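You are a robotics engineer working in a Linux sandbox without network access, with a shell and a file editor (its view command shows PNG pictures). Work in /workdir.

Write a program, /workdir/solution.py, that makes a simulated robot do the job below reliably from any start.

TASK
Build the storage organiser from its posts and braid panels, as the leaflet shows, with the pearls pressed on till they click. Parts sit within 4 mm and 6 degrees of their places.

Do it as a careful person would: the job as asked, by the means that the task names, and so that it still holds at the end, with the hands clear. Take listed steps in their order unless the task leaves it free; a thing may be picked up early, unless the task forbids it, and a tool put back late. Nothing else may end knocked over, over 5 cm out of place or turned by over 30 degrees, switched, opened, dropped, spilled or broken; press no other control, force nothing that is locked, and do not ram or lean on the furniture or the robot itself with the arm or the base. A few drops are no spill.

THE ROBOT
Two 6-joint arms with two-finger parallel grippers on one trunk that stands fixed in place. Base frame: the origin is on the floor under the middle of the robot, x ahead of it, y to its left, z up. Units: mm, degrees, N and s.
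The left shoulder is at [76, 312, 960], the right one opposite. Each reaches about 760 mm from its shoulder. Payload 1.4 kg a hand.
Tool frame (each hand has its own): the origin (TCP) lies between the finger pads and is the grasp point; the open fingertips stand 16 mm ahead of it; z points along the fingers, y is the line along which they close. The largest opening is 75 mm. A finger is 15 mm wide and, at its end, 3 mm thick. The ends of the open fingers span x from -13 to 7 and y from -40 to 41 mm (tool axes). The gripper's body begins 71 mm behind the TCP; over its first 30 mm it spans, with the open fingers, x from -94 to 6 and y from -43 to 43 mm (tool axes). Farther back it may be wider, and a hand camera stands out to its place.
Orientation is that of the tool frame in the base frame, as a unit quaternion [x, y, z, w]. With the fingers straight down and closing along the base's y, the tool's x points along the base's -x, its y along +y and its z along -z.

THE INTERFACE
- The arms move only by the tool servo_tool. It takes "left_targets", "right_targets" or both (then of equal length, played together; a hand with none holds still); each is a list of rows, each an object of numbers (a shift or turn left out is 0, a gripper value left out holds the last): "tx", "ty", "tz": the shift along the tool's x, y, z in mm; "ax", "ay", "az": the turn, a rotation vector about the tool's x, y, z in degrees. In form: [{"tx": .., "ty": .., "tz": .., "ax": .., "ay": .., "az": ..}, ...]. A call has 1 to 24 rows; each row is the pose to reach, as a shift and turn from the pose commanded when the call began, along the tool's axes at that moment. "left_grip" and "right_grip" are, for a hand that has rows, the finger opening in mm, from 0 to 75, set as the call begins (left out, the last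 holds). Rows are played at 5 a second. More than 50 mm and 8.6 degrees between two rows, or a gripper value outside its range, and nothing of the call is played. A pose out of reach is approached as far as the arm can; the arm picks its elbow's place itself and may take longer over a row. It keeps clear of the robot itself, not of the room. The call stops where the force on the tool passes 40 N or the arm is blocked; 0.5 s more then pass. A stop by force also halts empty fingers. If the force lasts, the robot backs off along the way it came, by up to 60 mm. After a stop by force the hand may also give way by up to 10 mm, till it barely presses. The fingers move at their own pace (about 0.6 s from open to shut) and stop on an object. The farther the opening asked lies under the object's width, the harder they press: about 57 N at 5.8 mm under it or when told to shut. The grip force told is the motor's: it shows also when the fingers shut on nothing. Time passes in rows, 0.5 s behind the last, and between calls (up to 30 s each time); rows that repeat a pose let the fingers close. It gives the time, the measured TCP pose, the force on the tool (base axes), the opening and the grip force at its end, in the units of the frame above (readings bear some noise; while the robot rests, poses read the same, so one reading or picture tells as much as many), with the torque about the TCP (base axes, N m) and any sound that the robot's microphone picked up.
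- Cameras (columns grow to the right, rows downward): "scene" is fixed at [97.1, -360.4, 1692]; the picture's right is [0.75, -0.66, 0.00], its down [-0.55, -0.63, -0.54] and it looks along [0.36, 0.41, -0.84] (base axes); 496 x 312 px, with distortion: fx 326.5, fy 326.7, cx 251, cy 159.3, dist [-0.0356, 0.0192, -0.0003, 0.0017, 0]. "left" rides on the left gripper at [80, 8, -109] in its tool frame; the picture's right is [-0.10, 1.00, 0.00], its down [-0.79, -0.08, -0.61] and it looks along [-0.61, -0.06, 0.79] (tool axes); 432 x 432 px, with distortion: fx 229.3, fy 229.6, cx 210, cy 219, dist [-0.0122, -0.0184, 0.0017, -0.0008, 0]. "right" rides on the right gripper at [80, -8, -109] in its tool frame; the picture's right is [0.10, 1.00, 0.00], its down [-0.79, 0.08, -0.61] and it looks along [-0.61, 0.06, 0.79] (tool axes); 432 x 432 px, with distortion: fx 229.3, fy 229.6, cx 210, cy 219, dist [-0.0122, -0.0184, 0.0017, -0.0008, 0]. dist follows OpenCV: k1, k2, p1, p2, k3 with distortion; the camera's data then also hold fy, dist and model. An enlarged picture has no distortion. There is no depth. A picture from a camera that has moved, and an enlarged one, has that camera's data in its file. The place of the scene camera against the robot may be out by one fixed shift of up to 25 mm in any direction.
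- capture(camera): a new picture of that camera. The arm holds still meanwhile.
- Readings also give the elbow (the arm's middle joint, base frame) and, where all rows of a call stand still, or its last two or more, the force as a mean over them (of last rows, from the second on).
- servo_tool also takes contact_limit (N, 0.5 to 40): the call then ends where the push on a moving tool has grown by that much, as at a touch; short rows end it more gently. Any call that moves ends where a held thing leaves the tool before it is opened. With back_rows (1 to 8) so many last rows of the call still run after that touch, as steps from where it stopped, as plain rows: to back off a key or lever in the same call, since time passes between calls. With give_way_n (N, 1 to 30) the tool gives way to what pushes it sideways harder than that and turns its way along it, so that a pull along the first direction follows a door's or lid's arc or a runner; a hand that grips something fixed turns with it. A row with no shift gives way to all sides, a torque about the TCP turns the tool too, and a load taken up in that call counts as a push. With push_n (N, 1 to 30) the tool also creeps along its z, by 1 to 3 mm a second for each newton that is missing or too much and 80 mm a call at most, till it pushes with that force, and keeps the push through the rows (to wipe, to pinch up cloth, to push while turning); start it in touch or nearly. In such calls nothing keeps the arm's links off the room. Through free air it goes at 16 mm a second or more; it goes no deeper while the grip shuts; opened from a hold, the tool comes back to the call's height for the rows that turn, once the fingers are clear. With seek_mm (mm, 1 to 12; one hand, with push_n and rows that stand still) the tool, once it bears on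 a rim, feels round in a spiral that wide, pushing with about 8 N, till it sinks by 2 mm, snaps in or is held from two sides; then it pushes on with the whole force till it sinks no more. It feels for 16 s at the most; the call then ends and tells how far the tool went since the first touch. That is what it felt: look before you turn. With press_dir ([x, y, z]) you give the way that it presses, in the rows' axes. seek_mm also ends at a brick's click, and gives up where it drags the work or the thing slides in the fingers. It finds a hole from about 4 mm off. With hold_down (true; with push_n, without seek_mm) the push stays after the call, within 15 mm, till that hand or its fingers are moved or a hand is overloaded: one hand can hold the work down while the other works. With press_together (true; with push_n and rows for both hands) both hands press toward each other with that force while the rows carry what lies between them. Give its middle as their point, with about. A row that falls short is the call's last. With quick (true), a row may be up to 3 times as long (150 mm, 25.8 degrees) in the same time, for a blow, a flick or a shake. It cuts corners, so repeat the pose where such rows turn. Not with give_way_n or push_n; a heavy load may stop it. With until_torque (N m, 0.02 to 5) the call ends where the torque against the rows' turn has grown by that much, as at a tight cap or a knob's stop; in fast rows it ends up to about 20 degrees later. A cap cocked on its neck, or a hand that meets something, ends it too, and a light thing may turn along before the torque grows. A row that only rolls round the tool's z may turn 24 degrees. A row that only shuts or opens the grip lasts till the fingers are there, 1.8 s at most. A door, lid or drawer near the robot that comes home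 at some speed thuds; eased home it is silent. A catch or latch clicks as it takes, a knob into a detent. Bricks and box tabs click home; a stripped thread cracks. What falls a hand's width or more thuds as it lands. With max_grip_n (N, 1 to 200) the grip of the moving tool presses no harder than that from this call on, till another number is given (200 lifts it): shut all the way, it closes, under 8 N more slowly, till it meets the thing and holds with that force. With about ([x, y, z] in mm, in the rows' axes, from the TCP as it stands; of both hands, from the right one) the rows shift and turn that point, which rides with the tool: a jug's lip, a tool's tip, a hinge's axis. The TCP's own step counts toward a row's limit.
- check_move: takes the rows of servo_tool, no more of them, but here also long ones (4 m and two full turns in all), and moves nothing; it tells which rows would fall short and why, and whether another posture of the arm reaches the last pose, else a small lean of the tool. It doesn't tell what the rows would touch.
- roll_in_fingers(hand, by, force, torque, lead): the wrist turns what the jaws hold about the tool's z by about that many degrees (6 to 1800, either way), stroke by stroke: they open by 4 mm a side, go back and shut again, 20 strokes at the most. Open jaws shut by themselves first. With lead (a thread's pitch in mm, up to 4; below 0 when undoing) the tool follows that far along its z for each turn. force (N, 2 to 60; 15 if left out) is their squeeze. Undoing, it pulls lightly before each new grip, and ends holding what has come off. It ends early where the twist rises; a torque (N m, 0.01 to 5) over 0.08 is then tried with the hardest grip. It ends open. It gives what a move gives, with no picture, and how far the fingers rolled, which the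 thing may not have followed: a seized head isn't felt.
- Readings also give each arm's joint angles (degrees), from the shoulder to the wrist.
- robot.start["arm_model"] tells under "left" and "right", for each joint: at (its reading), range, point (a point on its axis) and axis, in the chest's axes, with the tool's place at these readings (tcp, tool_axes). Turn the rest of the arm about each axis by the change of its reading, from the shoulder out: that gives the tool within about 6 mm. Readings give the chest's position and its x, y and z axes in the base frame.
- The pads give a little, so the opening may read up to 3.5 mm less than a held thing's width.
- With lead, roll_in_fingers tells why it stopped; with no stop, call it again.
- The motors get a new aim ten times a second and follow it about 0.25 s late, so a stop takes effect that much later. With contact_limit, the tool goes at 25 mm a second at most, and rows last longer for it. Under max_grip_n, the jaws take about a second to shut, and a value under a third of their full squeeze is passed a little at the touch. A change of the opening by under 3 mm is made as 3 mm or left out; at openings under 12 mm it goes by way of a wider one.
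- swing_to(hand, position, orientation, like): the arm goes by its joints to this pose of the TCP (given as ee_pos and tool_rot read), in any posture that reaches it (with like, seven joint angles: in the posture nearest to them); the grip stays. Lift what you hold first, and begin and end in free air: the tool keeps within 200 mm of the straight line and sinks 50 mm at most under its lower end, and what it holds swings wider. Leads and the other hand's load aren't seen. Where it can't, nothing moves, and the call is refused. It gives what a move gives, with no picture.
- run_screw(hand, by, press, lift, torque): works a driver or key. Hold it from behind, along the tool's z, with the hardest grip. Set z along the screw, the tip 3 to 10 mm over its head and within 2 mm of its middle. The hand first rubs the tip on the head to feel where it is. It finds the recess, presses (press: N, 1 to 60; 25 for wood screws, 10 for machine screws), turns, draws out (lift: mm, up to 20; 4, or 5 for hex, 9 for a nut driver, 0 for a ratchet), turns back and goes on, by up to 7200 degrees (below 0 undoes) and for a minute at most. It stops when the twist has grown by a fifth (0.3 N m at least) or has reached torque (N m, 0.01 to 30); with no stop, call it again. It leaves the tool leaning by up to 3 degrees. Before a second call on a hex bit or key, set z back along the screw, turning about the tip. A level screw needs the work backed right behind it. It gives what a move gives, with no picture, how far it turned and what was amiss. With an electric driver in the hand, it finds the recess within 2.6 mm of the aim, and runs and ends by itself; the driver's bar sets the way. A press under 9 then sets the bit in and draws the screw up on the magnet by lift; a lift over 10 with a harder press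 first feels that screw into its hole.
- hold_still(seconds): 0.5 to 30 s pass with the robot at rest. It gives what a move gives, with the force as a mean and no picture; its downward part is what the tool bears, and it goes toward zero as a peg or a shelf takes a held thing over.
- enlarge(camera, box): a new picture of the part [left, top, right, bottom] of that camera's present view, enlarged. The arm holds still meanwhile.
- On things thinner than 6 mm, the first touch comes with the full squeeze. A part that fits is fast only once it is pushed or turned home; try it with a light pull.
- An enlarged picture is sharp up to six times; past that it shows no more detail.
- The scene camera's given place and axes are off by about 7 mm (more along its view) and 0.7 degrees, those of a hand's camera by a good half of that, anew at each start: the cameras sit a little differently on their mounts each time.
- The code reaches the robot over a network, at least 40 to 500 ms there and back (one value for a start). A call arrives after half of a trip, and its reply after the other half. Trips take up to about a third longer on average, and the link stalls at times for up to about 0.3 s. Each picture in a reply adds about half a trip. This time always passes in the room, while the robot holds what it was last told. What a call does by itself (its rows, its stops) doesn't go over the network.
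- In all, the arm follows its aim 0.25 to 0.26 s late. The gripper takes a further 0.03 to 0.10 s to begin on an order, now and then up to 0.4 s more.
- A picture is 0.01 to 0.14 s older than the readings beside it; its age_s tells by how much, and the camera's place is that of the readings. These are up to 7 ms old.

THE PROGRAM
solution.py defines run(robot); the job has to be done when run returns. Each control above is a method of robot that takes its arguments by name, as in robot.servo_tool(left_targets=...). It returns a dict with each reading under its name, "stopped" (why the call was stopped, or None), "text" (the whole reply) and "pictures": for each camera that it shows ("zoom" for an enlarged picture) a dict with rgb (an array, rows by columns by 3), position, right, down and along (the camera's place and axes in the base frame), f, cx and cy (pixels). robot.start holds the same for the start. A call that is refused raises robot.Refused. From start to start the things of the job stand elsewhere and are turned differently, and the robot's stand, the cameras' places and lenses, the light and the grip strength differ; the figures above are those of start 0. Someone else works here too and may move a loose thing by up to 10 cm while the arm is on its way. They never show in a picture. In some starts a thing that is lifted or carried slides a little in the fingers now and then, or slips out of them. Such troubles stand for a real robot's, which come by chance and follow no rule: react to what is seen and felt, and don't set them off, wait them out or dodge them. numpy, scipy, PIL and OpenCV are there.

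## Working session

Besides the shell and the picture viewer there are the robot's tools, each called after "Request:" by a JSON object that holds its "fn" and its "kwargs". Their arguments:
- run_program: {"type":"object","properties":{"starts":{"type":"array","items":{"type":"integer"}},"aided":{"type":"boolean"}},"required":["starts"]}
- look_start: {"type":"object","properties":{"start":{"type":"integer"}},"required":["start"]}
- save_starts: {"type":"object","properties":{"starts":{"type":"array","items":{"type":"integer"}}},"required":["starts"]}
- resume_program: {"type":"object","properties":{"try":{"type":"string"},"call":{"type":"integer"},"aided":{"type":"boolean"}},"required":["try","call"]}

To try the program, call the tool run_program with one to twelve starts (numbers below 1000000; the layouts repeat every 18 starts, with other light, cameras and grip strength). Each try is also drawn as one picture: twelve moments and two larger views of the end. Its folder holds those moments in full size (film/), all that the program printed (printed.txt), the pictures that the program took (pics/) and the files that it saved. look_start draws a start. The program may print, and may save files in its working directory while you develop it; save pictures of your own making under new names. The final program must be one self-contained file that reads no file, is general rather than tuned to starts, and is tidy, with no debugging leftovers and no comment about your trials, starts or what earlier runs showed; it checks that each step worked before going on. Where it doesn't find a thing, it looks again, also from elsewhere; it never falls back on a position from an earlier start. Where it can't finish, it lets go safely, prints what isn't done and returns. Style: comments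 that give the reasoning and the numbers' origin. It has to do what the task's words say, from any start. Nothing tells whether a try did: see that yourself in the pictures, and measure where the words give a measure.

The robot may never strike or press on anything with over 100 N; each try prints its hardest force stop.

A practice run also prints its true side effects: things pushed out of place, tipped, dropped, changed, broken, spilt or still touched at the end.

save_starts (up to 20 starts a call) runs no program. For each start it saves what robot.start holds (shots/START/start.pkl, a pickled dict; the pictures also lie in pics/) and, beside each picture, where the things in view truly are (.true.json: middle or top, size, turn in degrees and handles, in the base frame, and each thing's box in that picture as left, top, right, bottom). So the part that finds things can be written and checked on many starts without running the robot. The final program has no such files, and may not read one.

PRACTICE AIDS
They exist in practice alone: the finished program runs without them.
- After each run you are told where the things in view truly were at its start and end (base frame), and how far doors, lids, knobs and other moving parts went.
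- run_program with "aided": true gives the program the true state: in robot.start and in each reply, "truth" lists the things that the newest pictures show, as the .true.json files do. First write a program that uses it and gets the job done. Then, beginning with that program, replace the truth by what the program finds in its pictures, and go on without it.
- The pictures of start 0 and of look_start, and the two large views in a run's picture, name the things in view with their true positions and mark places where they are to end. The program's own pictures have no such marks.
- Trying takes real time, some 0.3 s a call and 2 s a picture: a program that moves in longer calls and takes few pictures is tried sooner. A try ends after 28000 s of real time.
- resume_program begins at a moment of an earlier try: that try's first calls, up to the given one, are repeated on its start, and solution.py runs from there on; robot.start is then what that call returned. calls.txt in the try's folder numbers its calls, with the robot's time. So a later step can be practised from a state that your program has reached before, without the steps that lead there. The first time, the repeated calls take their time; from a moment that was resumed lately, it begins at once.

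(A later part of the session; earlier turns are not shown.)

```bash
cd /workdir; cat src/g_find.py
```

```text
# ---------------------------------------------------------------- finding things


def rectified(picture, xs, ys, z, camera=None):
    """The picture's colours on a level grid, and which of them it really shows."""
    points = np.stack(np.broadcast_arrays(xs[:, None], ys[None], z), -1).astype(float)
    local = apply(inv(picture.camera if camera is None else camera), points)
    uv = picture.pixels(local)
    seen = picture.inside(uv) & (local[..., 2] > 30)
    seen[seen] = ~picture.hidden(apply(picture.camera, local[seen]), [], 4)
    return picture.sample(uv), seen


def spot_plate(picture, shape, pitches):
    """The likeliest pose of a light plate on the dark board; the camera's pitch may be off."""
    step, rim, top = 3.0, 14, BOARD_Z + shape.height
    xs, ys = np.arange(150, 850, step), np.arange(-450, 650, step)
    reach = np.ceil(np.hypot(*shape.half[:2]) / step + 5) * step
    x, y = np.meshgrid(*[np.arange(-reach, reach + 1, step)] * 2, indexing="ij")
    best = (-np.inf, None)
    for pitch in pitches:
        camera = picture.camera @ pose(rot=turn((pitch, 0, 0)))
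        rgb, seen = rectified(picture, xs, ys, top, camera)
        light = np.log(rgb[..., 0] + 15)
        light = (np.clip(light - np.median(light[seen]), -0.6, 0.6) * seen).astype(np.float32)
        for yaw in range(-45, 46, 3):
            c, s = np.cos(np.radians(yaw)), np.sin(np.radians(yaw))
            out = np.maximum(abs(c * x + s * y) - shape.half[0], abs(c * y - s * x) - shape.half[1])
            band = np.abs(out) < rim
            template = -np.sign(out) * band
            match = cv2.matchTemplate(light, (template - band * template[band].mean()).astype(np.float32), cv2.TM_CCORR)
            i, j = np.unravel_index(match.argmax(), match.shape)
            if match[i, j] > best[0]:
                best = (match[i, j], picture.camera @ inv(camera) @ flat(xs[i] + reach, ys[j] + reach, top, yaw))
    return best[1]


def sight_plate(calibration, picture, shape, guess, reach):
    """Fits a plate's holes near guess; if they are there, the calibration learns from it."""
    plate = Body(shape, guess)
    turns = [guess @ pose(rot=turn((0, lean, yaw))) for yaw in (-3, 0, 3) for lean in (-3, 0, 3)]
    search([picture], plate, turns if reach > 10 else [guess], grid(reach, 2), 2)
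    fit = Fit([picture]).tie(plate, [15, 15, 15, 4, 4, 4]).solve((5, 3, 2, 1.5, 1))
    share, count = fit.support[plate]
    if share < 0.7 or count < 70:
        return False
    calibration.add(picture, plate, fit.information)
    return True


def aimed(arm, eye, target, swivel=0.0, lean=0.0):
    """A pose within reach whose camera, near eye, has target in the clear part of its picture."""
    for _ in range(70):
        sight = np.asarray(target, float) - eye
        tilt = np.degrees(np.arctan2(np.hypot(*sight[:2]), -sight[2])) - 20
        rot = tool_axes(np.degrees(np.arctan2(sight[1], sight[0])) + swivel, tilt, lean)
        tool = pose(eye - rot @ camera_mount(arm.side)[:3, 3], rot)
        if arm.room(tool) > 5:
            break
        eye = eye + (5 * EX if eye[0] < 215 else 0.1 * (np.array([250, 300 * arm.side, 1060]) - eye))
    return tool


def viewpoint(arm, target, across, obstacles, other_joints):
    """Where a free hand's camera best watches target, looking along the level direction across."""
    mount, points, options = camera_mount(arm.side), hand_points(arm.width), []
    for azimuth, elevation, distance, aside in itertools.product(
            range(-150, 151, 15), (20, 30, 40, 50), (200, 250, 300, 360), (-25, 0, 25)):
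        sight = turn((0, 0, azimuth)) @ turn((0, elevation, 0)) @ EX
        rot = tool_axes(azimuth + aside, 70 - elevation)
        tool = pose(target - distance * sight - rot @ mount[:3, 3], rot)
        cost = distance / 300 + elevation / 60 + abs(aside) / 200 + 0.7 / (abs(sight @ across) + 0.05)
        if (tool[1, 3] - target[1]) * arm.side > 0 and backed(tool, TOOL_LENGTH)[0, 3] > 170:
            hidden = obstacles.distances(target - np.outer(range(24, 150, 8), sight)).min() < 4
            options.append((cost + 0.6 * hidden, tool))
    for cost, tool in sorted(options, key=lambda option: option[0]):
        if (arm.room(tool) > 6 and obstacles.clearance(arm.outline(tool, points)) > 35
                and all(arms_gap(arm.joints_at(tool), joints, arm.side) > 70 for joints in other_joints)):
            return tool
    raise Trouble("there is no place to watch from")


def locate(pictures, part, reach, others=()):
    """Fits a part that rests on the table, near where it was; returns how well it matches."""
    start = part.pose
    middle = apply(start, part.shape.centre)
    frames = [pose(middle) @ flat(0, 0, 0, yaw) @ pose(-middle) @ start for yaw in (0, -8, 8)]
    step = reach / 10
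    search(pictures, part, frames, grid(reach, step), step, others)
    found, middle, best = part.pose, apply(part.pose, part.shape.centre), (-1,)
    # A picture tells little of the distance, so the fit is begun at several.
    for nearer in (0, 3, 6, -4, 11, -11):
        part.pose = shifted(found, nearer * unit(pictures[0].camera[:3, 3] - middle))
        fit = Fit(pictures, others).tie(part, [9, 9, 2, 0.4, 0.4, 20], found, axes=inv(found) @ pose(middle)).solve()
        best = max(best, (fit.support[part][0] - abs(nearer) / 150, fit.support[part], part.pose), key=lambda entry: entry[0])
        if best[0] > 0.9:
            break
    part.pose = best[2]
    return best[1]


def locate_in_stand(pictures, part, reach, others=()):
    """Seen edge on, a panel is little more than a line, so it is fitted together with its stand."""
    stand = part.stand
    part.pose = stand.pose
    shift = best_shift(pictures, [part, stand], grid(reach, 1, *stand.pose[:3, :2].T, 6), 1, [*others, part])[0]
    part.pose = stand.pose = shifted(stand.pose, shift)
    fit = Fit(pictures, others).tie(stand, [5, 5, 0.7, 0.2, 0.2, 3]).tie(part, [0.7, 1, 0.3, 0.2, 1.5, 0.7], to=stand)
    return fit.solve((3.5, 2.5, 1.5, 0.9, 0.6)).borne_out([part, stand])


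def tie_held(fit, arm, hand, slack):
    """The pads leave a part free to slide and turn in their own plane only."""
    across = 0.8 * min(slack, 1)
    sigma = [2.5 * slack, across, 2.5 * slack, across, 2 * slack, across]
    return fit.tie(arm.held, sigma, arm.grasp, to=hand, axes=inv(arm.grasp))


def find_held(arm, pictures, reach, others):
    """Seeks the held part in the fingers, first within reach (mm); returns whether it had moved much."""
    part, hand, watched = arm.held, pictures[0].hand, len(pictures) > 1
    # Its own hand sees a flat part edge on, which tells nothing of a slide.
    telling = pictures[-1:] if part.shape in FLAT else pictures

    def fitted(frame):
        part.pose = frame
        share = tie_held(Fit(pictures, others), arm, hand, 6).solve((2, 1.2, 0.8)).support[part][0]
        vivid, points = pictures[-1].leaf_match(part, np.zeros((1, 3)), others)
        return share - (points - vivid[0]) / 50, part.pose

    best, far = fitted(hand.pose @ arm.grasp), False
    # Each stage has its reach, step and largest turn. The farther off a pose is, the more clearly it has to win.
    for span, step, most, lead in ((reach, 1, 2 * int(min(reach, 6)) * watched, 0.02), (24, 2, 18, 0.08)):
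        trials, shifts = [], grid(span, step, *hand.pose[:3, [0, 2]].T)
        for angle in [0] if part.shape is PEARL else range(-most, most + 1, 2):
            frame = hand.pose @ pose(rot=turn((0, angle, 0))) @ arm.grasp
            trials.append((search(telling, part, [frame], shifts, step, others) - abs(angle) / 2000, part.pose))
        trials.sort(key=lambda trial: -trial[0])
        found = max((fitted(frame) for _, frame in trials[:3]), key=lambda result: result[0])
        if found[0] > best[0] + lead:
            best, far = found, span > 5
        if best[0] > 0.8:
            break
    # Seen edge on, one face is easily taken for the other.
    for angle in (-3, 3) if part.shape in FLAT and best[0] < 0.7 else ():
        found = fitted(best[1] @ inv(arm.grasp) @ pose(rot=turn(angle * arm.grasp[:3, 1])) @ arm.grasp)
        if found[0] > best[0] + 0.05:
            best, far = found, True
    part.pose = best[1]
    return far


def outline(pictures, shape, frames, shifts):
    """A large thing such as the board, found by its outline, or None."""
    body = Body(shape, frames[0])
    search(pictures, body, frames, shifts, 10)
    fit = Fit(pictures).tie(body, [20, 20, 0.1, 0.02, 0.02, 5]).solve((9, 6, 4, 3))
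    return body if fit.support[body][0] > 0.4 else None


def ground(plates, point):
    """The height of whatever lies under a point."""
    return max([TABLE_Z] + [plate.pose[2, 3] for plate in plates
                            if (np.abs(apply(inv(plate.pose), point)[:2]) < plate.shape.half[:2]).all()])


def votes(pictures, points, others=()):
    """The tints of points in the room, over all pictures that show them. Only what is really there agrees."""
    total, weights = np.zeros((len(points), 3)), np.full(len(points), 0.3)
    for picture in pictures:
        local = apply(inv(picture.camera), points)
        uv = picture.pixels(local)
        seen = picture.inside(uv) & (local[:, 2] > 30)
        if seen.any():
            seen[seen] = ~picture.hidden(points[seen], others, 4)
            weight = seen * np.minimum(picture.focal[0] / np.linalg.norm(local, axis=1), 1.2) ** 2
            total += weight[:, None] * picture.sample(uv, picture.tints) / 255
            weights += weight
    return (total / weights[:, None]) ** 2


WARM, LEAF, BROAD = 0, 1, 2
# Per shape: its tint, points that have it, and the turns (degrees) to try when it stands and when it lies.
LOOKS = {DARK_POST: (WARM, [(0, 0, z) for z in (-2, 18, 40, 60)], range(0, 90, 15), range(0, 360, 10)),
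         PEARL: (WARM, [(0, 0, 5)], [0], range(0, 360, 24)),
         PANEL: (LEAF, [(0, y, 32) for y in (-22, -14, 14, 22)], range(0, 180, 10)),
         DIVIDER: (WARM, [(0, y, z) for y in (-29, 29) for z in (25, 60, 95)], range(0, 180, 10))}


def candidates(pictures, shape, lean, spot, level):
    """Poses at which a shape would rest on this level, cover a spot and agree best with the tints."""
    tint, marks, *turns = LOOKS[shape]
    half = np.abs(turn((0, lean, 0))) @ shape.half
    cover = grid(half[0] + 6, max(4, half.max() / 9), second_reach=half[1] + 4)
    frames = [flat(*spot[:2], level + half[2], yaw) for yaw in turns[lean > 0]]
    shifts = np.array([cover @ frame[:3, :3].T for frame in frames])
    frames = [frame @ pose(rot=turn((0, lean, 0))) @ pose(-shape.centre) for frame in frames]
    points = np.array([apply(frame, marks) for frame in frames])[:, None] + shifts[:, :, None]
    match = np.sqrt(votes(pictures, points.reshape(-1, 3))[:, tint]).reshape(points.shape[:-1]).mean(2) ** 2
    best = match.max(1)
    chosen = np.argsort(-best)[:6 if half.max() > 2 * half[:2].min() + 25 or lean and shape is not PEARL else None]
    return [shifted(frames[k], shifts[k, match[k].argmax()]) for k in chosen
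            if best[k] > max(0.8 * best.max(), (0.27, 0.08)[tint])]


def tumbled(pictures, shape, spot, known):
    """Poses at which a flat part, leaning any way, would cover a spot, touch something and agree best with the tints."""
    tint, marks = LEAF if shape is PANEL else BROAD, LOOKS[shape][1]
    cells = np.stack(np.meshgrid(*[np.arange(-108, 109, 4)] * 3, indexing="ij"), -1)
    near = np.linalg.norm(cells, axis=-1) < np.linalg.norm(np.ptp(marks, axis=0)) + 16
    table = np.zeros(near.shape)
    table[near] = np.sqrt(votes(pictures, spot + cells[near])[:, tint])
    low, high = np.min(marks, 0) - 4, np.max(marks, 0) + 4
    anchors = np.array(list(itertools.product(*(np.linspace(a, b, min(13, int((b - a) / 4) + 1)) for a, b in zip(low, high)))))
    offsets, found = (np.array(marks) - anchors[:, None]) / 4, []
    for angles in itertools.product(range(0, 180, 10), range(-75, 91, 15), range(0, 180 if shape is PANEL else 360, 15)):
        rot = Rotation.from_euler("ZXY", angles, degrees=True).as_matrix()
        match = table[tuple(np.rint(offsets @ rot.T).astype(int).T + 27)].mean(0)
        found.append((match.max(), pose(spot - rot @ anchors[match.argmax()], rot)))
    found.sort(key=lambda entry: -entry[0])
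    skin = shape.skin()[::3]
    resting = (frame for match, frame in found[:600]
               if match ** 2 > (0.08 if tint == LEAF else 0.2) and -8 < known.clearance(apply(frame, skin)) < 7)
    return list(itertools.islice(resting, 50))


def clearest(pictures, spot, others):
    """The six pictures that show a spot largest and least hidden."""
    points = spot + np.outer([0, 12, 25], EZ)
    pictures = [p for p in pictures if p.inside(p.project(points), 8).any()]
    sizes = [p.scale(spot) * np.mean(p.inside(p.project(points), 8) & ~p.hidden(points, others)) for p in pictures]
    return [pictures[k] for k in np.argsort(sizes)[:-7:-1] if sizes[k] > 0]


def settle(pictures, part, others, fallen=False):
    """Fits a resting part to several pictures; returns the share of its edges that they bear out."""
    own = [copy.copy(picture) for picture in pictures]
    for picture in own:
        picture.hand = copy.copy(picture.hand)
    level = inv(part.pose) @ pose(apply(part.pose, part.shape.centre))
    # A panel's rows of rope look alike, so its height is not left to the fit.
    sigma = [9, 9, 9, 15, 15, 20] if fallen else [9, 9, 0.1 if part.shape is PANEL else 2, 0.5, 0.5, 20]
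    fit = Fit(own, others).tie_hands(1, 0.2).tie(part, sigma, axes=level)
    share, count = fit.solve((5, 4, 3, 2, 1.5, 1) if fallen else (4, 2.5, 1.5, 1)).support[part]
    return count / (count / max(share, 0.01) + 15 * len(pictures))


def likeness(pictures, part, others):
    """From 0 to 1, how well a flat part's face has its colours: the leaves, or the divider's even wood."""
    good, total = 0, 12
    for picture in pictures:
        eye = unit(apply(inv(part.pose), picture.camera[:3, 3]))
        if part.shape is PANEL:
            vivid, count = picture.leaf_match(part, np.zeros((1, 3)), others)
            good, total = good + vivid[0], total + count
        elif abs(eye[0]) > 0.25:
            face = colours([picture], part, grid(30, 10, EY, EZ) + (PANEL_THICK * np.sign(eye[0]), 0, 40), others)[1:].sum(1)
            if len(face):
                good, total = good + np.sum((abs(face - np.median(face)) < 0.2) & (face > 0.2)), total + len(face)
    return good / total


def identify(pictures, spot, shapes, plates, others, fallen, untouched):
    """The part that best explains a tinted spot, or None."""
    found, known = [], Obstacles(others)
    for shape in shapes:
        if fallen:
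            ways = [[frame] for frame in tumbled(pictures, shape, spot, Obstacles(others + plates))]
        else:
            ways = [candidates(pictures, shape, lean, spot, level) for lean in (0, 90)[:1 + (shape not in FLAT)]
                    for level in {ground(plates, spot + aside) for aside in grid(8, 8)}]
        shifts = np.vstack([grid(6, 3) + z * EZ for z in (-4, 0, 4)]) if fallen else grid(9, 2.25)
        for frames in ways:
            frames = [frame for frame in frames if known.distances(apply(frame, LOOKS[shape][1])).min() > -4 * fallen]
            if frames:
                body = Body(shape, frames[0])
                found.append((search(pictures[:4], body, frames, shifts, 3 + fallen, others), body))
    found.sort(key=lambda entry: -entry[0])
    found = [(settle(pictures, body, others, fallen), body) for score, body in found[:3 + 3 * fallen]
             if score > max(0.2, 0.75 * found[0][0])]
    DEBUG[:] = [(a, b, likeness(pictures, b, others) if b.shape in FLAT else 1) for a, b in found]  #D
    if not untouched:
        # Rope has edges all over, so away from its stand a flat part has to show its colours too.
        found = [(share, body) for share, body in found if body.shape not in FLAT
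                 or likeness(pictures, body, others) > (0.55 if body.shape is PANEL else 0.82)]
    share, body = max(found, key=lambda entry: entry[0], default=(0, None))
    if share > 0.5 - 0.06 * fallen and known.distances(apply(body.pose, LOOKS[body.shape][1])).min() > (-2 if fallen else 2):
        return body
    return None


def colours(pictures, part, marks, others):
    """Red over green and green over blue (as logarithms) at points of a part, in each picture that shows them."""
    points, seen = apply(part.pose, marks), [(99, 99, 99)]
    for picture in pictures:
        uv = picture.project(points)
        seen += list(picture.sample(uv)[picture.inside(uv) & ~picture.hidden(points, others)])
    return -np.diff(np.log(np.array(seen) + 10))


def shade(pictures, part, others):
    """Above zero for a light post or a red panel, below it for a dark post or a green panel."""
    if part.shape is PANEL:
        face = colours(pictures, part, grid(28, 2, EY, EZ, 10) + 32 * EZ, others)
        return np.percentile(face[:, 0], (4, 96)).sum() - 0.15
    # Light wood is yellower than dark wood, and the stud is gold.
    wood, stud = (np.median(np.diff(colours(pictures, part, np.outer(heights, EZ), others)))
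                  for heights in (range(5, 64, 6), (69, 71, 73)))
    return wood + stud / 2 - 0.15


KINDS = {DARK_POST: ("dark post", "light post"), PANEL: ("green panel", "red panel"),
         PEARL: ("pearl",), DIVIDER: ("divider",)}


def detect(pictures, wanted, area, plates, known, untouched):
    """Looks over an area (level points) for parts of the wanted kinds; returns them and any new stands.

    While the kit is untouched, a flat part that is upright is in a stand.
    """
    parts, stands = [], []
    if any(SHAPES[kind] is PANEL for kind in wanted):
        pictures = [picture.bleached([body for body in known if body.shape is PANEL]) for picture in pictures]
    for tint, heights, fallen in ((WARM, [8], False), (LEAF, [33], False),
                                  (LEAF, [5, 19, 33, 47, 61, 85], True), (BROAD, [6, 24, 48, 85], True)):
        spots = np.vstack([area * (1, 1, 0) + (BOARD_Z + height) * EZ for height in heights])
        score = None
        for _ in range(12 if fallen else 200):
            shapes = [shape for shape, kinds in KINDS.items()
                      if sum(map(wanted.count, kinds)) > sum(part.shape is shape for part in parts)
                      and (tint == WARM or shape is (PANEL if tint == LEAF else DIVIDER))]
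            if not shapes:
                break
            others = known + parts + stands
            if score is None:
                score = votes(pictures, spots)[:, tint]
                spots, score = spots[score > 0.1], score[score > 0.1]
                near = cKDTree(spots).query_ball_point(spots, 6.5)
                score = np.array([score[k].sum() / 9 for k in near]) * (Obstacles(others).distances(spots) > 6)
            if not len(score) or score.max() < 0.12:
                break
            spot = spots[score.argmax()]
            score[np.linalg.norm(spots - spot, axis=1) < 16] = 0
            clear = clearest(pictures, spot, others)
            part = identify(clear, spot, shapes, plates, others, fallen, untouched and not fallen)
            DEBUG2.append((tint, fallen, spot, part, [(round(float(a), 2), KINDS[b.shape][0][:5], int(lean_of(b.pose) > 45), round(float(c), 2), apply(b.pose, b.shape.centre).round()) for a, b, c in DEBUG]))  #D
            if part:
                part.shade = shade(clear, part, others) if len(KINDS[part.shape]) > 1 else 0
            if part and (part.shape is not PANEL or KINDS[PANEL][int(part.shade > 0)] in wanted):
                parts.append(part)
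                new = [part]
                if part.shape in FLAT and untouched and not fallen:
                    part.stand = Body(STAND, flat(*part.pose[:3, 3], yaw_of(part.pose)))
                    stands.append(part.stand)
                    new.append(part.stand)
                    locate_in_stand(clear, part, 6, others)
                # What lies behind the new part only seemed tinted.
                behind = (score > 0.12) & (np.linalg.norm(spots - spot, axis=1) < 170)
                score[behind] = np.minimum(score[behind], votes(pictures, spots[behind], others + new)[:, tint])
                score[Obstacles(new).distances(spots) < 8] = 0
    for shape, kinds in KINDS.items():
        alike = sorted((part for part in parts if part.shape is shape), key=lambda part: part.shade)
        first = np.clip(sum(part.shade < 0 for part in alike), len(alike) - wanted.count(kinds[-1]), wanted.count(kinds[0]))
        for index, part in enumerate(alike):
            part.kind = kinds[0 if index < first else -1]
            part.shape = SHAPES[part.kind]
    return parts, stands


DEBUG, DEBUG2 = [], []  #D
```

```bash
cd /workdir; sed -n 1,480p src/h_job.py
```

```text
# ---------------------------------------------------------------- the job


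class Place:
    """Where a part belongs, in the base's frame; it fits there at every multiple of period."""

    def __init__(self, kind, x, y, z, yaw, period):
        self.kind, self.frame, self.period, self.part = kind, flat(x, y, z, yaw), period, None


def leaflet():
    """The leaflet's steps in their order. Within a step the order is free."""
    half = PITCH / 2
    return [[Place("light post" if y else "dark post", x, y, 0, 0, 90) for x in (half, -half) for y in (-PITCH, 0, PITCH)],
            [Place("red panel", x, y, 0, 0, 180) for x in (half, -half) for y in (half, -half)],
            [Place("green panel", 0, y, 0, 90, 180) for y in (PITCH, -PITCH)],
            [Place("divider", 0, 0, 0, 90, 180)],
            [Place("pearl", x, y, POST_HEIGHT, 0, 15) for x in (half, -half) for y in (-PITCH, PITCH)]]


# Survey views of the left arm: the camera's place and what it looks at, both from the base's
# middle, and a swivel and lean that exercise the wrist. The right arm's are their mirror image.
VIEWS = [((-250, 230, 310), (0, 0), 0, 0), ((-90, 300, 290), (0, 60), 0, 8), ((-260, -10, 260), (0, 60), 10, -8),
         ((-130, 110, 330), (0, 60), -25, 0), ((-270, 140, 215), (0, 40), 0, 10), ((-330, 260, 330), (-110, 250), 0, 0),
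         ((-250, 430, 300), (-60, 240), 0, 0), ((-240, 100, 300), (-40, 290), 0, 0),
         ((-130, 280, 310), (60, 290), 0, 0), ((-110, 450, 280), (70, 270), 0, 0)]
WORK_SPOT = np.array([365.0, 20])    # with the base here, both arms reach its places with a hand that leans little


MOST_SETBACKS = 20
POST_LEAN, POST_AIM = 13.0, 1.8      # so leaned, a tenon's corner that is aimed this far inside dips 2.3 mm into the hole


def on_board(base):
    return flat(*base[:2, 3], BASE_Z, yaw_of(base))


def leaned(hole, signs, inside, depth, lean):
    """A post that leans over one corner of its tenon, which lies so far inside the hole and so deep."""
    signs = np.r_[signs, 0]
    return (hole @ pose(signs * (TENON - inside) - depth * EZ, turn(lean * np.cross(EZ, signs)))
            @ pose(TENON_LENGTH * EZ - signs * TENON))


class Stuck(Exception):
    """The job cannot go on."""


class Job:
    def __init__(self, robot):
        self.robot, self.calibration = robot, Calibration()
        self.arms = self.left, self.right = [Arm(robot, self.calibration, side) for side in (1, -1)]
        self.steps = leaflet()
        self.places = [place for step in self.steps for place in step]
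        self.base = self.board = None
        self.fixtures, self.loose = [], []
        self.slide_to = None      # where the base has yet to be slid to
        self.carrying = None      # the arm, grasp and last step for the part in hand
        self.aim = None           # the arm at work and the pose that it is making for
        self.doubt = None         # a spot that has to be looked over
        self.setbacks = 0

    # ---- what is where

    def built(self):
        return [place.part for place in self.places if place.part]

    def bodies(self, *without):
        return [b for b in [self.base, *self.fixtures, *self.loose, *self.built()] if b not in without]

    def move_base(self, frame):
        """The base takes along what is built on it."""
        for part in self.built():
            part.pose = frame @ inv(self.base.pose) @ part.pose
        self.base.pose = frame

    def other(self, arm):
        return self.right if arm is self.left else self.left

    def obstacles(self, arm):
        other = self.other(arm)
        load = [Body(other.held.shape, other.pose @ other.grasp)] if other.held else []
        return Obstacles(self.bodies() + [Body(shape, other.pose) for shape in HAND_BOXES] + load)

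    def view_from(self, arm, tool):
        try:
            arm.swing(arm.joints_at(tool))
        except self.robot.Refused:
            return None
        arm.note(self.robot.hold_still(seconds=0.7))
        return arm.look()

    def calibrate(self):
        """Finds the base and looks at it from many sides, which shows each arm's errors."""
        calibration, pictures, close = self.calibration, [], []
        for arm in self.arms:
            arm.swing(arm.joints_at(arm.home))
        for arm in self.arms:
            own, mirror = [], np.array([1, arm.side, 1])
            for x, y, tilt in [(362, 100, 20), (330, 0, 10), (400, 200, 25), (420, 50, 30)]:
                picture = self.view_from(arm, pose((x, y * arm.side, 985), tool_axes(0, tilt)))
                if picture:
                    own.append(picture)
                    if sight_plate(calibration, picture, BASE, spot_plate(picture, BASE, (-6, -3, 0, 3, 6)), 18):
                        break
            else:
                raise Trouble("the base is not to be found")
            for index, (eye, target, swivel, lean) in enumerate(VIEWS):
                if index < 4:
                    calibration.solve()
                middle = calibration.plate(BASE)[:3, 3]
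                picture = self.view_from(arm, aimed(arm, middle + mirror * eye, middle + mirror * (*target, 0),
                                                    swivel * arm.side, lean * arm.side))
                if picture:
                    own.append(picture)
                    sight_plate(calibration, picture, BASE, calibration.plate(BASE), 18)
                    if index >= 5:
                        close += [arm.look(frame=[left, 0, left + 216, 216]) for left in (0, 216)]
            arm.swing(arm.joints_at(arm.home))
            calibration.find_mount(own)
            pictures += own
        calibration.solve(2)
        pictures = [calibration.place(picture) for picture in pictures]
        # The spare block is a second landmark, right among the loose parts.
        for picture in pictures:
            if BLOCK in calibration.plates:
                break
            if picture.side > 0:
                sight_plate(calibration, picture, BLOCK, spot_plate(picture, BLOCK, (0,)), 12)
        if BLOCK in calibration.plates:
            calibration.sightings.pop()
            for picture in pictures:
                sight_plate(calibration, picture, BLOCK, calibration.plate(BLOCK), 6)
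            calibration.solve(2)
            self.fixtures.append(Body(BLOCK, calibration.plate(BLOCK)))
        self.base = Body(BASE, calibration.plate(BASE))
        return [[calibration.place(picture) for picture in group] for group in (pictures, close)]

    def survey(self):
        self.fixtures = []
        whole, close = self.calibrate()
        base = self.base.pose
        board = outline(whole, BOARD, [flat(*base[:2, 3], BOARD_Z, yaw_of(base) + yaw) for yaw in (0, -3, 3)], grid(100, 10))
        if not board:
            raise Trouble("the work board is not to be found")
        # The leaflet leans back by 30 degrees on a low foot, somewhere behind the board.
        easel = outline(whole, LEAFLET, [board.pose @ flat(275, 0, -3, yaw) @ pose(rot=turn((0, 30, 0)))
                                         for yaw in range(-18, 19, 6)], grid(70, 10, second_reach=220))
        board.pose, self.board = flat(*board.pose[:2, 3], BOARD_Z, yaw_of(board.pose)), board
        self.fixtures += [board, easel] if easel else [board]
        self.find(whole + close, self.table())
        self.slide_to = self.work_pose()

    def table(self):
        """Level points that cover the board, the table's strip round it, and the room behind it."""
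        return apply(self.board.pose, grid(280, 4, second_reach=480) + 40 * EX)

    def missing(self):
        """The kinds of the parts whose whereabouts are not known."""
        kinds = [place.kind for place in self.places if not place.part]
        for part in self.loose + [arm.held for arm in self.arms if arm.held]:
            kinds.remove(part.kind)
        return kinds

    def find(self, pictures, area):
        plates = [body for body in self.bodies() if body.shape in (BOARD, BASE, BLOCK)]
        parts, stands = detect(pictures, self.missing(), area, plates, self.bodies(self.board), not self.built())
        self.loose += parts
        self.fixtures += stands
        self.trace("found", None, [], [(p.kind, apply(p.pose, p.shape.centre).round().tolist(), int(lean_of(p.pose))) for p in parts], self.missing())
        return parts

    def look_round(self, centre, farther=True):
        """Looks at a spot from four sides, forgets the parts that have gone from there, and seeks the missing ones."""
        centre = np.r_[centre[:2], BOARD_Z]
        arm = min(self.arms, key=lambda arm: np.linalg.norm(centre - arm.shoulder) + 1000 * bool(arm.held))
        self.park(self.other(arm))
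        back, pictures = unit((arm.shoulder - centre) * (1, 1, 0)), []
        for azimuth, distance, height in ((-55, 170, 250), (0, 190, 240), (55, 170, 250), (0, 60, 290)):
            with contextlib.suppress(Trouble):      # the view from wherever the hand has got to will do
                self.go(arm, aimed(arm, centre + distance * turn((0, 0, azimuth)) @ back + height * EZ, centre), 75)
            pictures += [arm.look(), arm.look(centre, 250)]
        if np.linalg.norm(self.base.pose[:3, 3] - centre) < 170:
            self.find_base(pictures[-2::-2])
        for part in list(self.loose):
            middle, before = apply(part.pose, part.shape.centre), part.pose
            clear = clearest(pictures, middle, self.bodies(part))
            if np.linalg.norm(middle - centre) < 160 and len(clear) > 3:
                search(clear[:3], part, [before], grid(9, 1.5), 1.5, self.bodies(part))
                if settle(clear, part, self.bodies(part), is_fallen(part)) < 0.45 - 0.07 * is_fallen(part):
                    self.trace("gone", clear[:2], [part], part.kind, middle)
                    self.loose.remove(part)
        distance = np.abs(self.table() - centre).max(1)
        self.find(pictures, self.table()[distance < 135])
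        # What shows only at the rim of the pictures is believed once it has been looked at in its turn.
        rumours = self.find(pictures, self.table()[(distance > 125) & (distance < 240)]) if farther else []
        self.loose = [part for part in self.loose if part not in rumours]
        for part in rumours:
            self.look_round(apply(part.pose, part.shape.centre), farther=False)

    def search_table(self):
        """Panels are sought from the side of their stands, the other parts from the other side."""
        way = -1 if SHAPES[self.missing()[0]] in FLAT else 1
        for y, x in itertools.product((330, 110, -130, -330)[::way], (-90, 130)):
            if self.missing():
                self.look_round(apply(self.board.pose, (x, y, 0)))
        if self.missing():
            raise Stuck("not to be found: " + ", ".join(self.missing()))

    # ---- carrying

    def go(self, arm, tool, opening=None, make_way=True):
        """Travels to a pose, with the hand and what it holds clear of everything known."""
        points, other = hand_points(max(arm.width, opening or 0)), self.other(arm)
        if arm.held:
            points = np.r_[points, apply(arm.grasp, arm.held.shape.skin())]
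        if make_way and any(arms_gap(joints, other.joints, arm.side) < 110
                            for joints in np.linspace(arm.joints, arm.joints_at(tool), 6)[1:]):
            self.park(other)
        up, across, down = route(arm, tool, self.obstacles(arm), points)
        if up:
            arm.follow(up)
        if not arm.in_step:
            arm.swing(arm.joints)
        arm.follow(across, rest=1 if down else 3, grip=opening)
        if down:
            arm.follow(down, rest=2)
        arm.confirm(tool)

    def park(self, arm):
        if np.linalg.norm(arm.pose[:3, 3] - arm.home[:3, 3]) > 30:
            self.go(arm, arm.home, make_way=False)

    def refind(self, arm, part):
        """Looks closely at a part that is about to be taken; someone may have moved it."""
        bodies = [part, part.stand] if part.stand else [part]
        before, others = [body.pose for body in bodies], self.bodies(*bodies)
        for reach in (12, 22):
            picture = arm.look(apply(part.pose, part.shape.centre), 2 * np.linalg.norm(part.shape.half) + 2 * reach + 16)
            share, count = (locate_in_stand if part.stand else locate)([picture], part, reach, others)
            self.trace("refind", [picture], bodies, share, count, six_of(inv(before[0]) @ part.pose))
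            if share > 0.6 and count > 20:
                return
            for body, frame in zip(bodies, before):
                body.pose = frame
        raise Trouble("the %s is not where it was" % part.kind)

    def take(self, arm, part, grasp):
        middle = part.shape.centre
        offset = grasp.tool[:3, 3] - apply(part.pose, middle)
        self.aim = arm, grasp.tool
        self.go(arm, short_of(grasp.tool), grasp.opening)
        planned = part.pose
        self.refind(arm, part)
        swivel = 0 if part.shape is PEARL and is_upright(part) else turn_of(part.pose[:3, :3] @ planned[:3, :3].T)[2]
        tool = flat(*apply(part.pose, middle), swivel) @ pose(offset, grasp.tool[:3, :3])
        arm.line(tool, 10, rest=2)
        arm.confirm(tool)
        reached = arm.pose
        arm.fingers(0, max_grip_n=8 if grasp.skew else 200)
        # The pads give by about 1 mm; fingers that come in askew bear on their edges at first.
        if -3.5 < arm.width - grasp.width + 1 < 3.5 + 0.8 * grasp.skew:
            self.loose.remove(part)
            part.home = part.pose
            arm.held, arm.grasp = part, pose((inv(reached) @ tool)[:3, 3] * (1, 0, 1)) @ grasp.held
            if grasp.skew and part.stand:
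                self.ease_out(arm, reached)
                arm.fingers(0, max_grip_n=200)
            arm.line(raised(arm, reached, 25), 8)
            if grasp.skew and not part.stand:
                arm.fingers(0, max_grip_n=200)
        self.trace("took", None, [], part.kind, arm.width, six_of(inv(tool) @ reached))
        if arm.held and arm.width < 2:
            raise Trouble("the %s slipped from the fingers" % part.kind)
        if abs(arm.width - grasp.width + 1) > 3.5:
            if arm.held:
                arm.line(reached, 8)
                arm.held = None
                self.loose.append(part)
            arm.fingers(grasp.opening)
            arm.line(backed(reached, APPROACH), 10)
            raise Trouble("the fingers did not get the %s" % part.kind)
        part.stand = None

    def ease_out(self, arm, start):
        """A part that is held askew swings round as it leaves its stand, and for that moment it is loose.

        So the hand creeps past that height: the part then sinks no farther than onto the stand's top.
        """
        heights = np.r_[4, 8, np.arange(10.5, 21, 0.6)]
        try:
            arm.follow([arm.joints_at(shifted(start, height * EZ)) for height in heights], rest=3)
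        except Trouble:
            pass      # the swing may end the call; the width of the grip tells how things stand
        self.trace("eased", None, [], arm.width, six_of(inv(start) @ arm.pose), arm.reply["stopped"])

    def release(self, arm, spare=16):
        # Rows are relative, so their small errors add up; the next journey begins with a swing.
        part, arm.held, arm.in_step = arm.held, None, False
        part.pose = arm.pose @ arm.grasp
        arm.fingers(min(75, arm.width + spare))
        return part

    def landmarks(self):
        return [self.base] + [place.part for place in self.steps[0] if place.part]

    def base_fit(self, pictures, others, frame, sigma):
        """A fit of the base, which lies at frame within sigma, and of its posts, which have some play."""
        fit = Fit(pictures, others).tie(self.base, sigma, frame)
        for place in self.steps[0]:
            if place.part:
                quarters = round(yaw_of(inv(self.base.pose) @ place.part.pose) / 90)
                fit.tie(place.part, [0.4, 0.4, 0.2, 1, 1, 3], place.frame @ flat(0, 0, 0, 90 * quarters), to=self.base)
        return fit

    def find_base(self, pictures):
        """Makes sure where the base is; it is loose, and may have been shoved or moved."""
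        before, others = on_board(self.base.pose), self.built()
        for reach, step, turns in ((8, 2, (0, -3, 3)), (112, 4, range(-32, 33, 4))):
            matches = []
            for yaw in turns:
                self.move_base(before @ flat(0, 0, 0, yaw))
                shift, score = best_shift(pictures[:3], self.landmarks()[:1 if reach > 50 else None], grid(reach, step), step, others)
                matches.append((score, shifted(self.base.pose, shift)))
            self.move_base(max(matches, key=lambda match: match[0])[1])
            fit = self.base_fit(pictures, others, self.base.pose, [9, 9, 0.2, 0.1, 0.1, 5]).tie_hands(1.5, 0.3)
            share, count = fit.solve((4, 2.5, 1.5, 1)).borne_out(self.landmarks())
            self.trace("find base", pictures[:3], self.landmarks(), share, count, six_of(inv(before) @ self.base.pose))
            if share > 0.6 and count > 60:
                return True
        self.move_base(before)
        return False

    def inspect(self, arm, point, size, reach, watched=False, needed=8):
        """Measures the held part against the base and its posts, all in the same pictures.

        The base is then put where this posture sees it. If watched, the other hand looks too.
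        A small reach (mm) means that this has just been done, and only refines it.
        """
        pictures = [a.look(point, size) for a in (arm, self.other(arm))[:1 + watched]]
        hands, part, before = [picture.hand for picture in pictures], arm.held, self.base.pose
        landmarks, others, slack = self.landmarks(), self.built() + hands, min(1, reach / 6)
        if part:
            part.pose = hands[0].pose @ arm.grasp
            others.append(part)
        shift = best_shift(pictures[:1], landmarks, across_sight(pictures[0], point, reach, 1), 1, others)[0]
        self.move_base(shifted(before, shift))
        fit = self.base_fit(pictures, others, on_board(before) if slack == 1 else before,
                            slack * np.array([4, 4, 1.2, 0.25, 0.25, 1]) * max(1, reach / 9))
        if watched:
            fit.tie(hands[1], [3, 3, 2, 0.3, 0.3, 0.3], shown=False)
            shift = best_shift(pictures[1:], landmarks, across_sight(pictures[1], point, 10, 1), 1, others)[0]
            hands[1].pose = shifted(hands[1].pose, -shift)
        if part:
            fit.solve((2, 1.2))
            far = find_held(arm, pictures, reach, others)
            tie_held(fit, arm, hands[0], 4 if far else slack)
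        fit.solve((2, 1.3, 0.8, 0.6))
        share, count = fit.borne_out(landmarks)
        self.trace("inspect", pictures, fit.shown, "%.2f %d" % (share, count), "%.2f %d" % fit.support.get(part, (0, 0)), six_of(inv(before) @ self.base.pose), six_of(inv(arm.grasp) @ inv(hands[0].pose) @ part.pose) if part else "")
        if count < needed or needed and share < 0.5 or part and fit.support[part][0] < 0.5:
            self.move_base(before)
            if reach < 15:
                return self.inspect(arm, point, 300, 16, watched, needed)
            raise Trouble("the base or the held part is not as expected")
        if part:
            arm.grasp = inv(hands[0].pose) @ part.pose
        for place in self.places[len(self.steps[0]):]:
            if place.part:
                place.part.pose = self.base.pose @ place.frame

    def watch(self, arm, target, depth):
        """One camera tells little along its line of sight, so the other hand's looks across that line.

        It leaves the working hand room to come down by depth.
        """
        other, tools = self.other(arm), [shifted(arm.pose, -share * depth * EZ) for share in (0, 0.5, 1)]
        sight = target - apply(arm.pose, self.calibration.mount[arm.side][:3, 3])
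        obstacles = Obstacles(self.bodies() + [Body(shape, tools[0]) for shape in HAND_BOXES[1:]])
        self.go(other, viewpoint(other, target, unit(np.cross(EZ, sight)), obstacles, list(map(arm.joints_at, tools))),
                75, make_way=False)

    def drag(self, arm, hole, goal):
        """Slides the base to goal by the gripped post, which stands in a hole."""
        start, grip = self.base.pose, inv(self.base.pose) @ arm.pose
        shift = goal[:3, 3] - start[:3, 3]
        # The base slides at about 5 N, which the soft joints must be led by.
        lead = arm.bias(hole, 3 * unit(shift) - 1.5 * EZ)
        path = arm.straight(arm.pose, goal @ grip, 5)
        for first in range(0, len(path), 4):
            leg = path[first:first + 4]
            arm.play([joints + lead for joints in leg] + [leg[-1] + lead])
            lead = np.clip(lead + 0.5 * (leg[-1] - arm.joints), -12, 12)
        arm.play([arm.joints + share * (arm.command - arm.joints) for share in (0.6, 0.3, 0, 0)])
        moved = arm.pose @ inv(grip)
        self.move_base(on_board(moved))

    # ---- posts

    def post_goals(self, places):
        def goals(grasp):
            # Pressing down shoves the foot away from under the wrist, so that side's corner goes first.
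            wrist = apply(inv(grasp.held), WRIST)[:2]
            for place, yaw, signs in itertools.product(places, range(0, 360, 90), CORNERS):
                if (wrist * signs).max() < 25:
                    hole = self.base.pose @ place.frame @ flat(0, 0, 0, yaw)
                    poses = [leaned(hole, signs, POST_AIM, 0, POST_LEAN), hole, shifted(hole, 35 * EZ)]
                    yield (place, yaw, signs), [p @ inv(grasp.held) for p in poses], 2 * places.index(place)
        return goals

    def insert_post(self, arm, place, yaw, signs):
        """Neither tenon nor hole is chamfered, and the play is 1 mm, so the post goes in corner first."""
        corner = np.r_[TENON * np.array(signs), -TENON_LENGTH]

        def hole():
            return self.base.pose @ place.frame @ flat(0, 0, 0, yaw)

        def tool(inside, depth, lean):
            return leaned(hole(), signs, inside, depth, lean) @ inv(arm.grasp)

        def tip():
            return apply(arm.grasp, [corner])

        def where():
            return (TENON - apply(inv(hole()) @ arm.pose, tip()[0]) * (*signs, 1)) - TENON * EZ

        def depth():
            return where()[2]

        def lower(to):
            arm.play([arm.command + arm.dip(hole()[:3, 3], to - depth())] * 3)

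        def wrist_push(sideways, down):
            return arm.bias(hole()[:3, 3], hole()[:3, :3] @ (*(sideways * np.array(signs)), -down)) * WRIST_ONLY

        self.go(arm, tool(POST_AIM, -16, POST_LEAN))
        steep, watched = np.hypot(*apply(inv(arm.grasp), WRIST)[:2]) > 100, False
        for attempt in range(4):
            if (steep or attempt) and not watched:
                self.watch(arm, apply(hole(), 10 * EZ), 30)
                watched = True
            for gap, size, reach in ((7, 220, 7), (4, 70, 2))[attempt == 2:]:
                arm.poise(tool(POST_AIM, 0, POST_LEAN), tip(), gap, 2.5)
                self.inspect(arm, apply(hole(), 8 * EZ), size, reach, watched)
            if np.abs(arm.misses(tool(POST_AIM, 0, POST_LEAN), tip())[0, :2]).max() > 1:
                arm.poise(tool(POST_AIM, 0, POST_LEAN), tip(), 3, 1)
            log = [where()]  #D
            # The corner dips in without bearing on the rim, where friction would hold it.
            lower(1.9)
            log += [where(), arm.force[2]]  #D
            if depth() < 1.2:
                lower(1.9)
                log += [where()]  #D
            # The soft wrist draws it into the hole's corner, and keeps it there while the post is set upright.
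            push = wrist_push(1.5, 1.7)
            arm.play([np.where(WRIST_ONLY, arm.joints + share * push, arm.command) for share in (0.5, 1, 1)])
            log += ["side", where()]  #D
            lower(4.5)
            log += ["down", where(), arm.force[2]]  #D
            if depth() > 1.5:
                push = wrist_push(1, 1.7)
                arm.play([arm.joints_at(tool(0, 4.5 + 2.5 * t, POST_LEAN * (1 - t))) + push
                          for t in (0.15, 0.3, 0.45, 0.6, 0.8, 1, 1)])
                log += ["up", where()]  #D
            if depth() > 3.5:
                push = wrist_push(0, 4)
                arm.play([arm.joints_at(tool(0, d, 0)) + push for d in (9, 12, 15, 15.5, 15.5)])
                log += ["home", where(), arm.force[2]]  #D
            self.trace("post", None, [], apply(inv(arm.grasp), WRIST)[:2] * signs, *log)
            if depth() > 9.5:
                return self.fitted(arm, place, yaw, watched)
            arm.line(shifted(arm.pose, (12 + depth()) * EZ), 6)
        raise Trouble("the post does not go into its hole")

    def fitted(self, arm, place, yaw, watched=False):
        """Lets go of a part that is home, and draws the hand away. A post is looked at first."""
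        part, frame = arm.held, place.frame @ flat(0, 0, 0, yaw)
        arm.relax()
        if place in self.steps[0]:
            self.inspect(arm, apply(self.base.pose @ frame, 30 * EZ), 200, 3, watched, needed=0)
```

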